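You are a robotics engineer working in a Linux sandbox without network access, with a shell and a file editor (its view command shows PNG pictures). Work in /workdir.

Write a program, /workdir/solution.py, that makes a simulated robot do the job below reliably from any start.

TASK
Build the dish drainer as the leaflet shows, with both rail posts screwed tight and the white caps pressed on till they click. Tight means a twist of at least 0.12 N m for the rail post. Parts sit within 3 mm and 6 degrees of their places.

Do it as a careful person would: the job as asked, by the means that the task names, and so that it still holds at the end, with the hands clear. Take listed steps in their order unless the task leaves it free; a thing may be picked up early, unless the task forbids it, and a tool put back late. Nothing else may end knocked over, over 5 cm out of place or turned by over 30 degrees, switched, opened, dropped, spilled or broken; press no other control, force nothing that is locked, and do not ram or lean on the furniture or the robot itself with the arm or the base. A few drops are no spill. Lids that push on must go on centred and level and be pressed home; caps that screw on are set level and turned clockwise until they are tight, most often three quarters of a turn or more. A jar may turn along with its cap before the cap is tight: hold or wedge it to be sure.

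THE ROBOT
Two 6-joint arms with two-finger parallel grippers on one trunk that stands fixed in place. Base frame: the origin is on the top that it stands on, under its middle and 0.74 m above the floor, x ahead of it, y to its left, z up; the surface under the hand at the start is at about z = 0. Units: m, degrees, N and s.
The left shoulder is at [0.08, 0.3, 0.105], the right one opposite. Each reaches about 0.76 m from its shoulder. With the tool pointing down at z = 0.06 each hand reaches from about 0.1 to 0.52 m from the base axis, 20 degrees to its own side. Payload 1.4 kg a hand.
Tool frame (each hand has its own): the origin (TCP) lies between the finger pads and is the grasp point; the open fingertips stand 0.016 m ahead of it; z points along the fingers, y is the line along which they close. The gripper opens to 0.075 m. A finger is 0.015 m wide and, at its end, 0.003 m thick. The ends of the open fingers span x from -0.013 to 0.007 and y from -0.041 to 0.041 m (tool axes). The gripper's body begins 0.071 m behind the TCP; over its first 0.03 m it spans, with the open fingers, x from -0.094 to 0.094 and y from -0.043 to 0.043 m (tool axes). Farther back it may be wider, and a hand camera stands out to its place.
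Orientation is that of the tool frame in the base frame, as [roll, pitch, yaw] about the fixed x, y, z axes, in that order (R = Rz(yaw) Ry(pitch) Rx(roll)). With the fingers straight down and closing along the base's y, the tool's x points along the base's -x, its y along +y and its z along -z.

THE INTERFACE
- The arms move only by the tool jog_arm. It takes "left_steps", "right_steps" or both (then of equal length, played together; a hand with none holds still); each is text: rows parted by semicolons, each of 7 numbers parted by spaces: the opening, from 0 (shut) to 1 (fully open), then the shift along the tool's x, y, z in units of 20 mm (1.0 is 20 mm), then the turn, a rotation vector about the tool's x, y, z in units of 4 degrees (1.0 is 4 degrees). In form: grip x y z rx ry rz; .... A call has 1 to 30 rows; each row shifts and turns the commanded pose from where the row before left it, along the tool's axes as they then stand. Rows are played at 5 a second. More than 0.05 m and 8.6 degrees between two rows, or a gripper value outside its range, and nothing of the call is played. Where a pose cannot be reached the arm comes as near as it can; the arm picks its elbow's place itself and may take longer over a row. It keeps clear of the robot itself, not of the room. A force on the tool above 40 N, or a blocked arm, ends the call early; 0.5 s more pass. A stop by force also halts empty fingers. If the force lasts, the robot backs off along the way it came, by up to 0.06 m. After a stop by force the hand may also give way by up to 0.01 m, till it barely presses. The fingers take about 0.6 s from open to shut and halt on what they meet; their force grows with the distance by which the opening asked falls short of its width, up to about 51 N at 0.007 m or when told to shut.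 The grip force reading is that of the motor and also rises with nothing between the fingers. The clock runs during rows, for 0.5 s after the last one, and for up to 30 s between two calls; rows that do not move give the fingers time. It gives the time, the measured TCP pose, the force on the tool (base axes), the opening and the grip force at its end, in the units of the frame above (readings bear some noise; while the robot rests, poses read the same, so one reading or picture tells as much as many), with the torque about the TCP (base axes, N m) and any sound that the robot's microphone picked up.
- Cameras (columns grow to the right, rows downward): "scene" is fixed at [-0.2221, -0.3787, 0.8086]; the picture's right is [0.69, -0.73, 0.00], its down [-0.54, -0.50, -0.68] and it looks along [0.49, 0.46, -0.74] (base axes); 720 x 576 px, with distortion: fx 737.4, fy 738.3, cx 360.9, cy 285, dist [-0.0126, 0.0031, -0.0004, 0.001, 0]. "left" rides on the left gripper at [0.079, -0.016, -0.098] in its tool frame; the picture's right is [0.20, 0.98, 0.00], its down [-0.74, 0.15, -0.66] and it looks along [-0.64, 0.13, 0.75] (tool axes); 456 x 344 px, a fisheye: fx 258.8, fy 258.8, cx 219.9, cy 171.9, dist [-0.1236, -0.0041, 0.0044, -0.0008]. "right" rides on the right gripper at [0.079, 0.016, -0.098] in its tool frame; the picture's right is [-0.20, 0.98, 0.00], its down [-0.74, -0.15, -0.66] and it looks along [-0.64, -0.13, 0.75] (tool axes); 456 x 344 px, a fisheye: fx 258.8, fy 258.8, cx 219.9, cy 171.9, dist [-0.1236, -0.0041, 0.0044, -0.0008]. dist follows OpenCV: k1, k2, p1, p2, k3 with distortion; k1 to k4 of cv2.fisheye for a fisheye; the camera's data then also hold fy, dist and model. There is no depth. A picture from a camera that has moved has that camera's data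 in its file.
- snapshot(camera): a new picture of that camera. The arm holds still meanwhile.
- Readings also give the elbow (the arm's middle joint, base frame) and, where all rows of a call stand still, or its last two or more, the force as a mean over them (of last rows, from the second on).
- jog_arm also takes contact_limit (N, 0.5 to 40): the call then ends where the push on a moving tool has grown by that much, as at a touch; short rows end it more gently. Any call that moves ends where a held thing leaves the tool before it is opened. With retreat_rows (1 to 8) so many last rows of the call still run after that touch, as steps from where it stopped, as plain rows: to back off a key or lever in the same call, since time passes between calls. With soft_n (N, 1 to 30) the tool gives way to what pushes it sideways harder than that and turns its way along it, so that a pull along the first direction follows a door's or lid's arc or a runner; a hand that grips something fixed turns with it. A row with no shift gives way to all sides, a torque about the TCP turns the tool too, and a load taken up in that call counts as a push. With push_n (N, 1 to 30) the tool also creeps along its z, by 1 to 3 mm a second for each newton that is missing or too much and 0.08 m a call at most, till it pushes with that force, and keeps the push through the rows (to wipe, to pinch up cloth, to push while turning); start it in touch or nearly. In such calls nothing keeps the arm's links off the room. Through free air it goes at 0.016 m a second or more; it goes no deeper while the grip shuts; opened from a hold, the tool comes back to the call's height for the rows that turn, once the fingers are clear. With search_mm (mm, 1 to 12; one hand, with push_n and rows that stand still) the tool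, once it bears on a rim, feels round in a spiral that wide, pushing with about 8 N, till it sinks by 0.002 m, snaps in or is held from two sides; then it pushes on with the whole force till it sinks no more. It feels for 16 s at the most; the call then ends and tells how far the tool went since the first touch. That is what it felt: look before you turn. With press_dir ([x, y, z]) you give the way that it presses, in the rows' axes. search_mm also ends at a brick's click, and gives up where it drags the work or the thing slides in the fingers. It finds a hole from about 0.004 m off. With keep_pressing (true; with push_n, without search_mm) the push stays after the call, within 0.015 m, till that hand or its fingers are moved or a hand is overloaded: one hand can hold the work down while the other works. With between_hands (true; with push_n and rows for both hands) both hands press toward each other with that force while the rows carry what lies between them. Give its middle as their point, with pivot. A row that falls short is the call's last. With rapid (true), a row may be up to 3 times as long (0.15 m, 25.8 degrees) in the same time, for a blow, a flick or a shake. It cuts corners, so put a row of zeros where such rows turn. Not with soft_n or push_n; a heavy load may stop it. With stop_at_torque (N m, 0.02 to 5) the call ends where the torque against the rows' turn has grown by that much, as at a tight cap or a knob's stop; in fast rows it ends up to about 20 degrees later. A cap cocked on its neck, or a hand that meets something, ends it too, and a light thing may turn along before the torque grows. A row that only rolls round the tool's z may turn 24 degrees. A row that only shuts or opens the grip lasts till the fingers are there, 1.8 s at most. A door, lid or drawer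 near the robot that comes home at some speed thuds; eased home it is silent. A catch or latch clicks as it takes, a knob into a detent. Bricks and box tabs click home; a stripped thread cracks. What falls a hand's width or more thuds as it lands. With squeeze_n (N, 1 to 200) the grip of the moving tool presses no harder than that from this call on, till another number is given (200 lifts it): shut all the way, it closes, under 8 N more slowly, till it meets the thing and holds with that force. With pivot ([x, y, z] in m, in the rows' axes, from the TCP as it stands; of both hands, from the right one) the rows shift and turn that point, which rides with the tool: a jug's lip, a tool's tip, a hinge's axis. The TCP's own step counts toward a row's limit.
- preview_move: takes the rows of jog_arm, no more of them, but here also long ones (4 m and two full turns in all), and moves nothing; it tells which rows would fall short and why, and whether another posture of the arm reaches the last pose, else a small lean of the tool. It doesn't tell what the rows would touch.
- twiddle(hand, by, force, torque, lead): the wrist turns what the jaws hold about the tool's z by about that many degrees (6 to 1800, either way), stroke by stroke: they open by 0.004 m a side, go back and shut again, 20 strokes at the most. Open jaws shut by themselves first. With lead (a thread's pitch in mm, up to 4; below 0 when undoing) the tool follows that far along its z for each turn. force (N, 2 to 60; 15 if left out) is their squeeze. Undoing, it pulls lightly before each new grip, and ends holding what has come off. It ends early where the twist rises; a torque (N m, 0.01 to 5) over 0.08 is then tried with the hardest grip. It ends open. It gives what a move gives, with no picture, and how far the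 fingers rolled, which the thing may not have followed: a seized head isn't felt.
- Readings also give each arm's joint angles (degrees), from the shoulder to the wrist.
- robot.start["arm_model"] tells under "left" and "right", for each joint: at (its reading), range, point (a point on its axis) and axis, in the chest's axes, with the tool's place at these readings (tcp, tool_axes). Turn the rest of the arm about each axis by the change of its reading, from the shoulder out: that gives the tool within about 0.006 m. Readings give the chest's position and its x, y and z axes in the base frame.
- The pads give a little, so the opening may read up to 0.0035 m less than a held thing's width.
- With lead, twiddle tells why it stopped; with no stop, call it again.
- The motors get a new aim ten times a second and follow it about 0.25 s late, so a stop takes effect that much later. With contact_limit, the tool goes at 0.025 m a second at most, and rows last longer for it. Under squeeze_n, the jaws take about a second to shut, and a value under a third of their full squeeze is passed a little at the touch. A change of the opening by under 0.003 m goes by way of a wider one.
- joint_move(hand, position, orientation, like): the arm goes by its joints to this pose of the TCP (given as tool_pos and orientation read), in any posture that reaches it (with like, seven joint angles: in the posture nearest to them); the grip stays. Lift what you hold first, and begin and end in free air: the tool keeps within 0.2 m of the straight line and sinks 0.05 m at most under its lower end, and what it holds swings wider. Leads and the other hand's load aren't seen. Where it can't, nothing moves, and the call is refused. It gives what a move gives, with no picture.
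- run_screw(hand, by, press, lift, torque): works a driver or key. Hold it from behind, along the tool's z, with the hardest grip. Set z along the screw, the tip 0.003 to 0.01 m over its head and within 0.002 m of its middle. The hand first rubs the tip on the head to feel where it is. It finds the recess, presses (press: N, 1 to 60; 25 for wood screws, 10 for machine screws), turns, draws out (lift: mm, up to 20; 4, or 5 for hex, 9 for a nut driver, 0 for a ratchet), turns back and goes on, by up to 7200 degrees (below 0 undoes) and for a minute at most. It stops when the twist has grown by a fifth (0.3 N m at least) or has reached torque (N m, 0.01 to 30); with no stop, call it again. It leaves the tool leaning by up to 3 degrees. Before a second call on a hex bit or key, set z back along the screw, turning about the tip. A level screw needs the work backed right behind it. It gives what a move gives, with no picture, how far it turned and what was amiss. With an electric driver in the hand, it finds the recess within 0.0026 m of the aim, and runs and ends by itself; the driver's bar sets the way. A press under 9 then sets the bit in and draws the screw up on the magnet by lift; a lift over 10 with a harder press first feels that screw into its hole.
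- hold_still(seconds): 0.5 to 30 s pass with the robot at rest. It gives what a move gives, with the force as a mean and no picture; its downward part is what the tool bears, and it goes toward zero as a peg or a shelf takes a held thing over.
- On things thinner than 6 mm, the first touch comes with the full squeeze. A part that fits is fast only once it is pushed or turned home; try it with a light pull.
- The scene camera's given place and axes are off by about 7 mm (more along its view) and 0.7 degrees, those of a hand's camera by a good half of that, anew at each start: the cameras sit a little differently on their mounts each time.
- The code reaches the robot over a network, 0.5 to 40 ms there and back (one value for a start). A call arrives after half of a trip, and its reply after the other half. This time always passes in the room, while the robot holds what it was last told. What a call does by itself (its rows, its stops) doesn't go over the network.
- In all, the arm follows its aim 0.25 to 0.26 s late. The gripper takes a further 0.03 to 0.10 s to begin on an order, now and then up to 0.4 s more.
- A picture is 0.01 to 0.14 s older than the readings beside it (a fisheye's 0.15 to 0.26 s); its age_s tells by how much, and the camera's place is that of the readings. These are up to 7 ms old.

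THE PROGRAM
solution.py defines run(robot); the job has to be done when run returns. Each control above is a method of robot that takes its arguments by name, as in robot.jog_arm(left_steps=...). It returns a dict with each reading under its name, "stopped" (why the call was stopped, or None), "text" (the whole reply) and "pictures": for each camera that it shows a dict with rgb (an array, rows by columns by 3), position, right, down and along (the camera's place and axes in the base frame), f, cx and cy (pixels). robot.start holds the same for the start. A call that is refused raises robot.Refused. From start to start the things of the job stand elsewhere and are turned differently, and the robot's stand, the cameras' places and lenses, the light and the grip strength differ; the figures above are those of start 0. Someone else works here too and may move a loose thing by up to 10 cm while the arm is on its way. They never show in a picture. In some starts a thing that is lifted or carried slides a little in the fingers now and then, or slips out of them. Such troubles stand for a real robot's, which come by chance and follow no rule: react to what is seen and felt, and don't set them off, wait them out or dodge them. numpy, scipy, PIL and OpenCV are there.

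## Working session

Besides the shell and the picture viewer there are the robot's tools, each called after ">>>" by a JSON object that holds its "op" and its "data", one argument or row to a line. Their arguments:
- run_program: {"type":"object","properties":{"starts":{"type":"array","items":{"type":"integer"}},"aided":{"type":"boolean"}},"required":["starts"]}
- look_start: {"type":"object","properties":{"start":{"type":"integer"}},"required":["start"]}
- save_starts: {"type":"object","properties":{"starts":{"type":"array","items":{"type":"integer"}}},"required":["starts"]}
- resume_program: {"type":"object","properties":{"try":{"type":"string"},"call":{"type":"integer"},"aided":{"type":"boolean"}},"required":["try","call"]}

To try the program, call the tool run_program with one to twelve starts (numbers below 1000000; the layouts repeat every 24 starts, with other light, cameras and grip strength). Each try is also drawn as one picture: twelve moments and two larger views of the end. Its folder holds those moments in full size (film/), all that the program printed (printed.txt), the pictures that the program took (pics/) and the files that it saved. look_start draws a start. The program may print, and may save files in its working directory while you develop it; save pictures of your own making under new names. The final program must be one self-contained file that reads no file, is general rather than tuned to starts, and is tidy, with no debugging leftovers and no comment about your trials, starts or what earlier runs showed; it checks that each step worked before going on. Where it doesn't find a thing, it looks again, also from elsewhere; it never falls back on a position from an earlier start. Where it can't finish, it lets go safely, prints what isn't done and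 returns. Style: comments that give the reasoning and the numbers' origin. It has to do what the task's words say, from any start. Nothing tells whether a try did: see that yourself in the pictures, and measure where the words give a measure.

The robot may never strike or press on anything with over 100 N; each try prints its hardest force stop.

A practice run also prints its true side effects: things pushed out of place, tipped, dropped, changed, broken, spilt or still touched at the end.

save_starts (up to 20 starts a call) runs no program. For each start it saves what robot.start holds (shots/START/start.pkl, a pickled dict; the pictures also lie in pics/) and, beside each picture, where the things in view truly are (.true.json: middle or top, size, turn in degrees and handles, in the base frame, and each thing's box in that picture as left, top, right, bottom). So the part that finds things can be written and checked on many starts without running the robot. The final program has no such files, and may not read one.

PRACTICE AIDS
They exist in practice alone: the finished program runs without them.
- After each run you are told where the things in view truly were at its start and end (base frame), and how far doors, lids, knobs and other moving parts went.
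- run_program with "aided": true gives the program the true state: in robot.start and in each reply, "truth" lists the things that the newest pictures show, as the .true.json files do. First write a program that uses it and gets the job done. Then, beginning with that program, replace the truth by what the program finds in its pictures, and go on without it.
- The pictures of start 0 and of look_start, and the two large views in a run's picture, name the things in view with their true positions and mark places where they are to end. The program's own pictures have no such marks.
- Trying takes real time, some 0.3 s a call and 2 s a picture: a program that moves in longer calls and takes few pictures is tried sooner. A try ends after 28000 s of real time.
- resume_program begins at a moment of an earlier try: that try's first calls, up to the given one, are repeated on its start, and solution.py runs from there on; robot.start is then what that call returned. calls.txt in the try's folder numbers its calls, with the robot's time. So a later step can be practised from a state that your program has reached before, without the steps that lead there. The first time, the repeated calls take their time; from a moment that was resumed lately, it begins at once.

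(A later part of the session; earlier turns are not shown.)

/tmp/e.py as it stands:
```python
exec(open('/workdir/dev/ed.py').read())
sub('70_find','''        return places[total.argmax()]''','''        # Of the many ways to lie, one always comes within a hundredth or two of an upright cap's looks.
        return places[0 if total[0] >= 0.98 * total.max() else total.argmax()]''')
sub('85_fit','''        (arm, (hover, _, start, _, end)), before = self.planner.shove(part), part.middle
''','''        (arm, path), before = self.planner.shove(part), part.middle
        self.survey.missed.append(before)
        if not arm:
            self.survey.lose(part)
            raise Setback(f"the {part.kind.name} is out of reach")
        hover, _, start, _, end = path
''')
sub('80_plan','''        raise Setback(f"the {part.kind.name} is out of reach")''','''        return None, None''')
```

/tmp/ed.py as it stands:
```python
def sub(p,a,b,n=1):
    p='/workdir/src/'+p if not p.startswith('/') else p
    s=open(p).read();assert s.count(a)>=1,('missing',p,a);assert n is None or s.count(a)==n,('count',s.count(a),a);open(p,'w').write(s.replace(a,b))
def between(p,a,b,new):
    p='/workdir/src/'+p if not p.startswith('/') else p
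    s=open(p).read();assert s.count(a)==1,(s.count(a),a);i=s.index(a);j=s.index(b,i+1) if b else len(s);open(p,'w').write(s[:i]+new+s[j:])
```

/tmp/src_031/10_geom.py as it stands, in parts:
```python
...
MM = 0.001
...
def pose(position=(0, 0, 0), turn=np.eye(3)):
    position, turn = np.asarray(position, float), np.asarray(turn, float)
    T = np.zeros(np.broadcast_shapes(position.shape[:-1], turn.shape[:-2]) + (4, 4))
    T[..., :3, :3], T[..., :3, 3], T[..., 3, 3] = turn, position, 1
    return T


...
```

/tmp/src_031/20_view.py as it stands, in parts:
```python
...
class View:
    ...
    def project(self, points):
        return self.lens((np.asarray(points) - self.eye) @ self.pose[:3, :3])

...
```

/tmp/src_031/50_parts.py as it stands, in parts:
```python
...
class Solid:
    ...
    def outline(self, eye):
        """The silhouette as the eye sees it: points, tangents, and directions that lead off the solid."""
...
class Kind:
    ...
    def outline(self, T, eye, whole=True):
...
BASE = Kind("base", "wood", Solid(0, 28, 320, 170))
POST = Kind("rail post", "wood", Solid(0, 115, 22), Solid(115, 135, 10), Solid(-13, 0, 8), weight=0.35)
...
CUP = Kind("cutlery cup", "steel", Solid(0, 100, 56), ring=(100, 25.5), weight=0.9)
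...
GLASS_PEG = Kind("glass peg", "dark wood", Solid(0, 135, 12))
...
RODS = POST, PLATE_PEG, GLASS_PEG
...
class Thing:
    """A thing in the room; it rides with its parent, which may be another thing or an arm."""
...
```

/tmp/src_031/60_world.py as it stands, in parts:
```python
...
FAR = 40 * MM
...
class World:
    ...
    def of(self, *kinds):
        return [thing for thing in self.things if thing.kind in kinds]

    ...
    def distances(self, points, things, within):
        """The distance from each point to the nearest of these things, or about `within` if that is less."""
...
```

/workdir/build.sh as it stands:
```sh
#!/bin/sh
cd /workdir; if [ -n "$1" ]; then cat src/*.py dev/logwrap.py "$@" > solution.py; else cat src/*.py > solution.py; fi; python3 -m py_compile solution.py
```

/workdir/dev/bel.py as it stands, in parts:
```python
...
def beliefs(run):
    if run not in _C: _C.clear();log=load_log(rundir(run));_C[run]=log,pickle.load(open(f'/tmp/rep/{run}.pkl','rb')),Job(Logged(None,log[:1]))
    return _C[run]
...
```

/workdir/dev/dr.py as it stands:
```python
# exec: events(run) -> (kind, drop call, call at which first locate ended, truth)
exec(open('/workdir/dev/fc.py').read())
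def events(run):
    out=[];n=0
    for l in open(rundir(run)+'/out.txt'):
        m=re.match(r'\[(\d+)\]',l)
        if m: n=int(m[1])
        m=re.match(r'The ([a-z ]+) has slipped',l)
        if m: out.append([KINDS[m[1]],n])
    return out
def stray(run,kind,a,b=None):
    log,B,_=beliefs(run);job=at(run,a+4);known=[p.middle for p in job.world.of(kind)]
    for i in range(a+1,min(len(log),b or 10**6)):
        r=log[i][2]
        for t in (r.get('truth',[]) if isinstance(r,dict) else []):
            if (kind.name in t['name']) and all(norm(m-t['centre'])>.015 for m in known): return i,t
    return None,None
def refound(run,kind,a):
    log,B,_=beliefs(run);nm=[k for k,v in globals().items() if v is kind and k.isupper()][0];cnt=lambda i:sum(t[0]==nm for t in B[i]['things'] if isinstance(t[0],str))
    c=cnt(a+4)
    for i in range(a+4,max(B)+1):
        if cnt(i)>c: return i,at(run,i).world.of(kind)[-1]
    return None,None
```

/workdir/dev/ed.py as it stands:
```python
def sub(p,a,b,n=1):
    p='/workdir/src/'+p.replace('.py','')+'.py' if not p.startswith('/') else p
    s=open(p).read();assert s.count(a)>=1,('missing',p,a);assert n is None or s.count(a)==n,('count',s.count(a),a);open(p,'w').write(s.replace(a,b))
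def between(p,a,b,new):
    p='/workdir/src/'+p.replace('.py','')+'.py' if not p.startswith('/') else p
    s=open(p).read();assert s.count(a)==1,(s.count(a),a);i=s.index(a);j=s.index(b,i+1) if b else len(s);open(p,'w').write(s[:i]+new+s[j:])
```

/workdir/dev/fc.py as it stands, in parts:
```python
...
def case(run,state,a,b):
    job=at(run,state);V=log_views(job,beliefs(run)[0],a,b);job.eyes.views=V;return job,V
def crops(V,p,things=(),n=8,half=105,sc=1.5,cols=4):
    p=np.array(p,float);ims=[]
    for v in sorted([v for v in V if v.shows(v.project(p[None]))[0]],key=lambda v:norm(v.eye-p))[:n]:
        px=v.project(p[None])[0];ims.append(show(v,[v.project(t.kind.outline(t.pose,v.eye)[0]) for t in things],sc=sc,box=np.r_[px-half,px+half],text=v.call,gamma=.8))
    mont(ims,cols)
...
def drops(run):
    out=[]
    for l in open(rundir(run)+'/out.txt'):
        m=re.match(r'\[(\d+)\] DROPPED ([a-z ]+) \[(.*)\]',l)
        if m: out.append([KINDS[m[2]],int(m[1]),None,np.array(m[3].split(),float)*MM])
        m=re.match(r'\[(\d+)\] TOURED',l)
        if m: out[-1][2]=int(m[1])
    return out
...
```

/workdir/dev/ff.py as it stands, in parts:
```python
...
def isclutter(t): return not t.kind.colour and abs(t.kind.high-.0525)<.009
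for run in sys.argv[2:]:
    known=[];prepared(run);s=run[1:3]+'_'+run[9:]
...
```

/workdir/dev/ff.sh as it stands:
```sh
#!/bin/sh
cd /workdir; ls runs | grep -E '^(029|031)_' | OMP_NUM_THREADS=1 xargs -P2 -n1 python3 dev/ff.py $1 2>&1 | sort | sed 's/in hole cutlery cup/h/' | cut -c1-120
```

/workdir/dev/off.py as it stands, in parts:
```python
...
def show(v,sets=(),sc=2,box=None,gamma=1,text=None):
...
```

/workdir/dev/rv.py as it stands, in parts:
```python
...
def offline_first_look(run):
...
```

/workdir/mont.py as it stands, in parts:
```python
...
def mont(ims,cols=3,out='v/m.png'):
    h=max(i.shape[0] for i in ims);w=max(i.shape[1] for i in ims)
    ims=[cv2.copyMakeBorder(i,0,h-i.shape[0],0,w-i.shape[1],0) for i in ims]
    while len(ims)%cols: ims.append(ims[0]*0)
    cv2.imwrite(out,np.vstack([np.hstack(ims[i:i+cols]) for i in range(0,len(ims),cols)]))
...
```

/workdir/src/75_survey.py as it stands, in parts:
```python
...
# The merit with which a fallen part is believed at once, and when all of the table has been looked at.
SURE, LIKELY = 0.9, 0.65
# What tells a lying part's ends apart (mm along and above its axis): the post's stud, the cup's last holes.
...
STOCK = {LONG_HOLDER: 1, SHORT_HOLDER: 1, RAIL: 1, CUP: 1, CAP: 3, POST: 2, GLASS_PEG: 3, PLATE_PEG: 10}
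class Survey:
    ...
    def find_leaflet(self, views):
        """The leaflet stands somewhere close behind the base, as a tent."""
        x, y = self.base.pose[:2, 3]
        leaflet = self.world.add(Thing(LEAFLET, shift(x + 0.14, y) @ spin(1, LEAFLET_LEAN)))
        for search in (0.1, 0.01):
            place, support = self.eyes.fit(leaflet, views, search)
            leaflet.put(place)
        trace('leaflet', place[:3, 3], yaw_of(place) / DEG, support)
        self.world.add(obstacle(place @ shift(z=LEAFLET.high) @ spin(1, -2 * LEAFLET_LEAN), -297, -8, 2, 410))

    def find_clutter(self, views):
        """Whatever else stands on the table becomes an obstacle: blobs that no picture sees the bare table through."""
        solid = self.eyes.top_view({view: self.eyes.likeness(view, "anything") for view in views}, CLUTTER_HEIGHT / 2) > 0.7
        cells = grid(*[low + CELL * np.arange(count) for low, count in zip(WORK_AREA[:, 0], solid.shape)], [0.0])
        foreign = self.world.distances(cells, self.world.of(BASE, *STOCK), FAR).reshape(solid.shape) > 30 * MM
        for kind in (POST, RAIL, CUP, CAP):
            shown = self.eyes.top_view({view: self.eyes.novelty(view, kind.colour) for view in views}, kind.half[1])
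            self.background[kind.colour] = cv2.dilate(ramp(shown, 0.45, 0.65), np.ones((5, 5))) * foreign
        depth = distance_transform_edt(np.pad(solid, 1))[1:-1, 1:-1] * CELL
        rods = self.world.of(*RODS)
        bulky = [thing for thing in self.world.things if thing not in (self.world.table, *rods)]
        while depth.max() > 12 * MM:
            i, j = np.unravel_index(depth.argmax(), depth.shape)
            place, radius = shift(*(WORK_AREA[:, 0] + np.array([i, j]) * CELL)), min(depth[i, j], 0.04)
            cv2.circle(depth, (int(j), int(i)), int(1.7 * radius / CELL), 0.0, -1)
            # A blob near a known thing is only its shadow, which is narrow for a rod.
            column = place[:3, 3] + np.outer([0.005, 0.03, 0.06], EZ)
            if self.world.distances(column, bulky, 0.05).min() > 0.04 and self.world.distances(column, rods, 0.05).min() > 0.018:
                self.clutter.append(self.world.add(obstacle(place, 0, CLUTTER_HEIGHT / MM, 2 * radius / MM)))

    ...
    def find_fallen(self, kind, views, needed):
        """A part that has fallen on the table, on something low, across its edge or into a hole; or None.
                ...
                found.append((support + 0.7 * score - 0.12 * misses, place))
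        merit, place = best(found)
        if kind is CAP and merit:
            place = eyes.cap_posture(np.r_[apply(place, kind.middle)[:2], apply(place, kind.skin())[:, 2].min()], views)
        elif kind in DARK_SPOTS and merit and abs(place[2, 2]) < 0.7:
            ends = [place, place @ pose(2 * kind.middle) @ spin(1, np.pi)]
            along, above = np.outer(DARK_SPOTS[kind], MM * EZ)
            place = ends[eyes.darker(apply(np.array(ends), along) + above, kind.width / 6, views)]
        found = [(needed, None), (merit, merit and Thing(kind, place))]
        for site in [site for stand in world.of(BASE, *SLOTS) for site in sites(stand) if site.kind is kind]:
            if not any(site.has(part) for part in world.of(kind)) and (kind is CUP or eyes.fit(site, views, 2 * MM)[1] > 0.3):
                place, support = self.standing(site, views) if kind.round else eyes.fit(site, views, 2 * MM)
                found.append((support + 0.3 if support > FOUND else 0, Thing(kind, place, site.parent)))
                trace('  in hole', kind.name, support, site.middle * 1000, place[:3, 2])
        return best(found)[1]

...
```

```bash
cd /workdir && python3 /tmp/e.py; sed -i 's/SURE, LIKELY = 0.9, 0.65/SURE, LIKELY = 0.93, 0.75/' src/75_survey.py; cat > /tmp/a.py <<'E'
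src=open('/workdir/dev/ff.py').read();exec(src[:src.index('for run in')])
ims=[]
for run,kind in (('029_start2',POST),('029_start13',POST)):
    _,a,b,p=[d for d in drops(run) if d[0] is kind][0];job,V=case(run,b,a,b);e=job.eyes;job.world.things=[x for x in job.world.things if not isclutter(x)]
    th=job.survey.find_fallen(kind,V,.1);p=th.middle
    for v in V[:4]:
        px=v.project(p[None])[0];ims.append(show(v,[v.project(kind.outline(th.pose,v.eye)[0])],sc=1.6,box=np.r_[px-90,px+90],text=f'{v.call}',gamma=.9))
mont(ims,4)
E
python3 /tmp/a.py
```

```text
  fallen 0.68 0.02 0 0 [ 310.61 -273.22   11.63] [-0.01  1.    0.04]
  fallen 0.19 0.11 0 0 [351.74 -66.83  10.99] [ 1.    0.02 -0.  ]
  fallen 0.61 0.08 0.014 0 [ 311.32 -271.95    9.21] [ 0.02 -1.   -0.07]
  fallen 0.20 0.13 0.014 0 [356.9  -67.57  30.27] [ 1.    0.04 -0.06]
  fallen 0.50 -0.08 0.028 0 [ 310.31 -268.77   39.14] [-0.    0.88 -0.47]
  fallen 0.27 0.19 0.028 0 [354.29 -65.76  37.58] [-0.1  -0.99 -0.08]
  darker [0. 0.]
  fallen 0.62 -0.10 0 0 [ 337.36 -323.86   27.  ] [0.1  0.99 0.07]
  fallen 0.31 0.37 0 0 [ 443.35 -189.42   11.04] [ 0.03 -1.   -0.  ]
  fallen 0.60 -0.11 0.014 0 [ 338.82 -308.72   29.15] [-0.08 -0.99 -0.09]
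  fallen 0.32 0.26 0.014 0 [ 432.94 -184.42   30.82] [-0.01  1.   -0.03]
  fallen 0.42 0.08 0.028 0 [ 335.4  -318.87   43.2 ] [-0.16 -0.86  0.48]
  fallen 0.32 0.29 0.028 0 [ 438.12 -178.84   20.79] [ 0.05 -1.   -0.02]
  darker [-0.27  0.25]
  in hole rail post 0.43636363636363634 [242.81 132.47  85.5 ] [-0.01  0.    1.  ]
  in hole rail post 0.32941176470588235 [239.9  -67.51  85.5 ] [-0.01  0.    1.  ]
```

View /workdir/v/m.png

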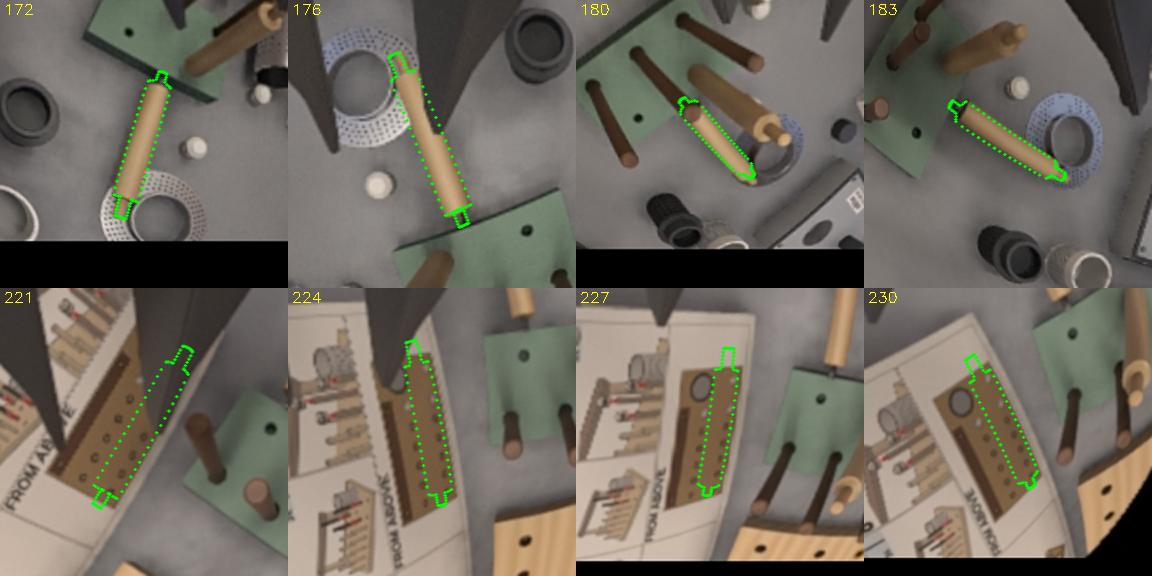

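```bash
cd /workdir; for d in runs/029_* runs/030_* runs/031_*; do echo -n "$(basename $d | sed 's/start//') "; grep -h "leaflet" $d/out.txt | head -1 | sed 's/.*leaflet//' | tr -s ' '; done | paste - - - 
```

```text
029_0  [0.49 0.1 0. ] 1.27 0.90	029_1  [0.48 0.19 0. ] 0.66 0.91	029_11  [0.48 0.1 0. ] 2.33 0.84
029_13  [0.42 0.09 0. ] 1.45 0.37	029_17  [0.48 0.11 0. ] -3.29 0.86	029_2  [0.47 0.02 0. ] -0.41 0.92
029_22  [0.5 0.05 0. ] 1.26 0.89	029_3  [0.48 0.09 0. ] 0.54 0.91	029_4  [0.5 0.04 0. ] 0.41 0.96
029_6  [0.44 0.09 0. ] 0.02 0.86	029_8  [0.47 0.19 0. ] -0.17 0.89	029_9  [0.48 0.11 0. ] -1.39 0.87
030_1  [0.48 0.19 0. ] 0.61 0.91	030_12  [0.48 0.08 0. ] 1.46 0.88	030_13  [0.42 0.02 0. ] 1.17 0.44
030_15  [0.49 0.09 0. ] -0.18 0.87	030_16  [0.48 0.21 0. ] -1.75 0.89	030_17  [0.48 0.11 0. ] -3.22 0.87
030_19  [0.48 0.2 0. ] 0.44 0.85	030_20  [0.43 0.02 0. ] 0.75 0.85	030_24  [0.49 0.1 0. ] 0.93 0.88
030_46  [0.5 0.05 0. ] 0.93 0.89	030_5  [0.49 0.09 0. ] 0.34 0.93	030_8  [0.47 0.19 0. ] -0.09 0.90
031_1  [0.48 0.18 0. ] 0.61 0.91	031_10  [0.48 0.17 0. ] -0.39 0.77	031_11  [0.48 0.1 0. ] 2.14 0.88
031_14  [0.48 0.04 0. ] 0.83 0.86	031_17  [0.48 0.11 0. ] -3.26 0.87	031_2  [0.47 0.02 0. ] -0.43 0.92
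031_23  [0.47 0.1 0. ] 0.45 0.91	031_3  [0.48 0.09 0. ] 0.85 0.92	031_4  [0.5 0.04 0. ] 0.59 0.95
031_6  [0.44 0.09 0. ] 0.19 0.86	031_7  [0.49 0.1 0. ] -0.01 0.91	031_9  [0.48 0.11 0. ] -1.23 0.86
```

```bash
cd /workdir && cat > /tmp/e.py <<'E'
exec(open('/workdir/dev/ed.py').read())
sub('75_survey','for search in (0.1, 0.01):','for search in ((0.07, 0.25), 0.03, 0.01):')
E
python3 /tmp/e.py; cat > /tmp/a.py <<'E'
exec(open('/workdir/dev/dr.py').read());trace=print
for run in sys.argv[1:]:
    B=beliefs(run)[1];i=min(j for j in B if len(B[j]['unseen'])==1);job,V=case(run,i,0,i);w=job.world
    w.things=w.things[:8];print(run,end=' ');job.survey.find_leaflet(V)
E
python3 /tmp/a.py 029_start13 030_start13 027_start13 031_start10 030_start20 030_start16 031_start6 031_start17 031_start23 030_start46
```

```text
029_start13 leaflet [ 0.42 -0.09  0.  ] 1.3750482812913154 0.8808510638297873
030_start13 leaflet [ 0.42 -0.09  0.  ] 1.114105524173761 0.8530183727034121
027_start13 leaflet [ 0.42 -0.09  0.  ] 1.3383032539706146 0.8865248226950354
031_start10 leaflet [0.48 0.17 0.  ] -0.17737840678956776 0.8085351787773933
030_start20 leaflet [0.43 0.02 0.  ] 0.894851969906066 0.8923076923076924
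030_start16 leaflet [0.48 0.21 0.  ] -1.7677864755151218 0.9032258064516129
031_start6 leaflet [0.44 0.09 0.  ] 0.2679022067680141 0.8754208754208754
031_start17 leaflet [0.48 0.11 0.  ] -3.2333974311556 0.8810526315789474
031_start23 leaflet [0.47 0.1  0.  ] 0.5004295359790784 0.9166666666666666
030_start46 leaflet [0.5  0.05 0.  ] 0.9043227387881974 0.9073064340239912
```

```bash
cd /workdir && cat dev/k2.py && ./build.sh dev/k2.py && (python3 dev/smoke.py 13 0.05 | tail -3 & python3 dev/smoke.py 9 0.2 | tail -3; wait)
```

```text
# whole job, but go on after failures
TRIES = 8
def main(robot):
    job = G['j'] = resumed(robot.r, *FROM) if FROM else Job(robot)
    if not FROM: job.persist(job.survey.first_look)
    goals, bad = sites(job.survey.base), 0
    for count, goal in enumerate(goals):
        if any(p.fitted and goal.has(p) for p in job.world.of(goal.kind)): continue
        checkpoint(job)
        if count and (goal.kind is not goals[count - 1].kind or goal.kind in (POST, CAP)): job.persist(job.survey.review)
        if not job.persist(job.advance, goal):
            trace('GAVE UP', goal.kind.name); job.persist(job.withdraw); bad += 1
            if bad > 1: break
    job.persist(job.withdraw); trace('END missing', bad, max(a.reply['clock'] for a in job.world.arms))
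[] 1330.8999999999978 725 27.252966165542603 Counter({'Setback: the base does not show where it was.': 1})
[] 1977.1999999999935 1078 37.80989742279053 Counter({'Setback: the base does not show where it was.': 3, 'Setback: the cutlery cup is not between the fingers.': 1, 'Setback: the plate peg does not go into its place.': 1, 'Setback: the cap has not clicked.': 1})
```

```bash
cd /workdir && cat > /tmp/a.py <<'E'
exec(open('/workdir/dev/dr.py').read());trace=print
for run in sys.argv[1:]:
    o=io.StringIO();t=time.time()
    with contextlib.redirect_stdout(o): job=offline_first_look(run)
    w=job.world;print(run,time.time()-t,[len(w.of(k)) for k in STOCK],len(job.survey.clutter),[(p.kind.name,np.round(p.middle*1000),np.round(p.pose[:3,2],2)) for p in w.of(*RODS) if not p.parent])
    print([l[9:18] for l in o.getvalue().splitlines() if 'fallen' in l and float(l.split()[2])>.4])
E
python3 /tmp/a.py 030_start20 027_start20
```

```text
030_start20 73.91966390609741 [1, 1, 1, 1, 3, 2, 3, 10] 10 [('rail post', array([ 242., -320.,   11.]), array([0.99, 0.11, 0.  ])), ('rail post', array([ 220., -198.,   33.]), array([ 0.82,  0.57, -0.  ])), ('glass peg', array([ 132., -147.,    6.]), array([1.  , 0.05, 0.  ])), ('glass peg', array([ 237., -127.,    6.]), array([ 0.86, -0.5 , -0.  ])), ('glass peg', array([-131., -228.,    6.]), array([0.97, 0.23, 0.  ]))]
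['0.48 0.70', '0.49 0.67', '0.43 0.60', '0.46 0.67', '0.34 0.44', '0.23 0.44', '0.49 0.67', '0.46 0.67', '0.57 0.94', '0.55 0.97', '0.41 0.86', '0.38 0.83', '0.28 0.77', '0.25 0.86', '0.57 0.94', '0.22 0.73', '0.38 0.83', '0.28 0.77', '0.22 0.73', '0.24 0.63', '0.16 0.53']
027_start20 74.0291838645935 [1, 1, 1, 1, 3, 2, 3, 10] 8 [('rail post', array([ 242., -322.,   11.]), array([0.99, 0.11, 0.  ])), ('rail post', array([ 220., -200.,   33.]), array([ 0.82,  0.57, -0.  ])), ('glass peg', array([ 132., -148.,    6.]), array([1.  , 0.04, 0.  ])), ('glass peg', array([ 237., -128.,    6.]), array([ 0.86, -0.5 , -0.  ])), ('glass peg', array([-130., -228.,    6.]), array([0.97, 0.24, 0.  ]))]
['0.50 0.69', '0.48 0.60', '0.46 0.56', '0.46 0.70', '0.35 0.59', '0.24 0.44', '0.48 0.60', '0.46 0.70', '0.58 0.96', '0.57 0.93', '0.39 0.85', '0.38 0.84', '0.27 0.85', '0.27 0.79', '0.57 0.93', '0.23 0.73', '0.39 0.84', '0.15 0.62', '0.28 0.79', '0.23 0.73', '0.15 0.62', '0.24 0.68', '0.17 0.58']
```

```bash
cd /workdir && grep -E "glass peg (left|right)" runs/030_start20/out.txt | cut -c1-110; cat > /tmp/a.py <<'E'
exec(open('/workdir/dev/dr.py').read());trace=print
log=beliefs('030_start20')[0];print({(tuple(t['centre']),t['tilt']) for n,k,r in log[:100] if isinstance(r,dict) for t in r.get('truth',[]) if 'glass' in t['name']})
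o=io.StringIO()
with contextlib.redirect_stdout(o): job=offline_first_look('030_start20')
print(*o.getvalue().splitlines()[-9:],sep='\n');crops(job.eyes.views,job.world.of(GLASS_PEG)[-1].middle,job.world.of(GLASS_PEG),4)
E
python3 /tmp/a.py
```

```text
[655] glass peg left pitch -46.00 cost 5.72 [ 238.97 -128.31    5.95] to [304.3  -2.3  77.5] t 1190.10
[687] glass peg right pitch 58.00 cost 4.87 [-130.61 -227.09    6.11] to [229.88   5.56  77.5 ] t 1238.10
[716] glass peg right pitch 66.00 cost 8.92 [ 133.22 -147.96    5.88] to [222.07 -58.9   77.5 ] t 1322.40
{((-0.13, -0.231, 0.006), 90), ((0.13, -0.148, 0.006), 90), ((0.236, -0.127, 0.006), 90)}
  fallen 0.22 0.73 0 0 [-131.31 -227.31    6.02] [0.97 0.23 0.  ]
  in hole glass peg 0.3614931237721022 [310.83  -3.2   77.5 ] [-0.  0.  1.]
  in hole glass peg 0.4847328244274809 [236.55   7.21  77.5 ] [-0.01 -0.    1.  ]
  in hole glass peg 0.3836065573770492 [227.53 -57.16  77.5 ] [-0.  0.  1.]
  fallen 0.24 0.63 0 0 [-131.12 -227.98    6.04] [0.97 0.23 0.  ]
  fallen 0.16 0.53 0.014 0 [-129.7  -226.69    9.61] [ 0.97  0.23 -0.01]
  in hole glass peg 0.42236842105263156 [310.83  -3.2   77.5 ] [-0.01  0.    1.  ]
  in hole glass peg 0.4835566382460414 [236.55   7.21  77.5 ] [-0.01  0.    1.  ]
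  in hole glass peg 0.40630182421227196 [227.53 -57.16  77.5 ] [0. 0. 1.]
```

View /workdir/v/m.png

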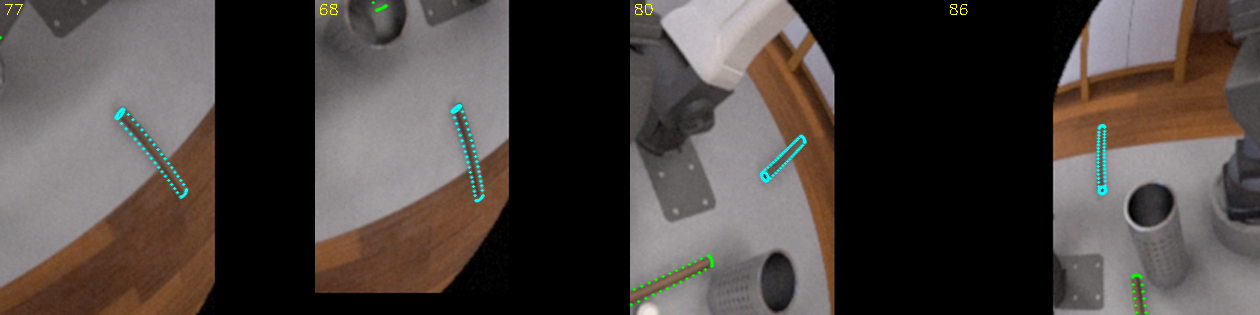

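```bash
cd /workdir && cat > /tmp/e.py <<'E'
exec(open('/workdir/dev/ed.py').read())
sub('75_survey','SURE, LIKELY = 0.93, 0.75','SURE, LIKELY = 0.93, 0.68')
sub('75_survey','''        found = [(needed, None), (merit, merit and Thing(kind, place))]''','''        # The cup is told by edges of any colour, which are more often met by chance.
        found = [(max(needed, 0.85 * (kind is CUP)), None), (merit, merit and Thing(kind, place))]''')
sub('75_survey','''        foreign = self.world.distances(cells, self.world.of(BASE, *STOCK), FAR).reshape(solid.shape) > 30 * MM
''','''        foreign = self.world.distances(cells, self.world.of(BASE, *STOCK), FAR).reshape(solid.shape) > 30 * MM
        foreign &= len(self.world.of(*STOCK)) == sum(STOCK.values())    # else a missing part might pass for foreign
''')
E
python3 /tmp/e.py && ./build.sh dev/k2.py && python3 dev/smoke.py 13 0.05 | tail -1 && rm -rf /tmp/src_032 && cp -r src /tmp/src_032
```

```text
[] 1330.8999999999978 725 25.205365419387817 Counter({'Setback: the base does not show where it was.': 1})
```

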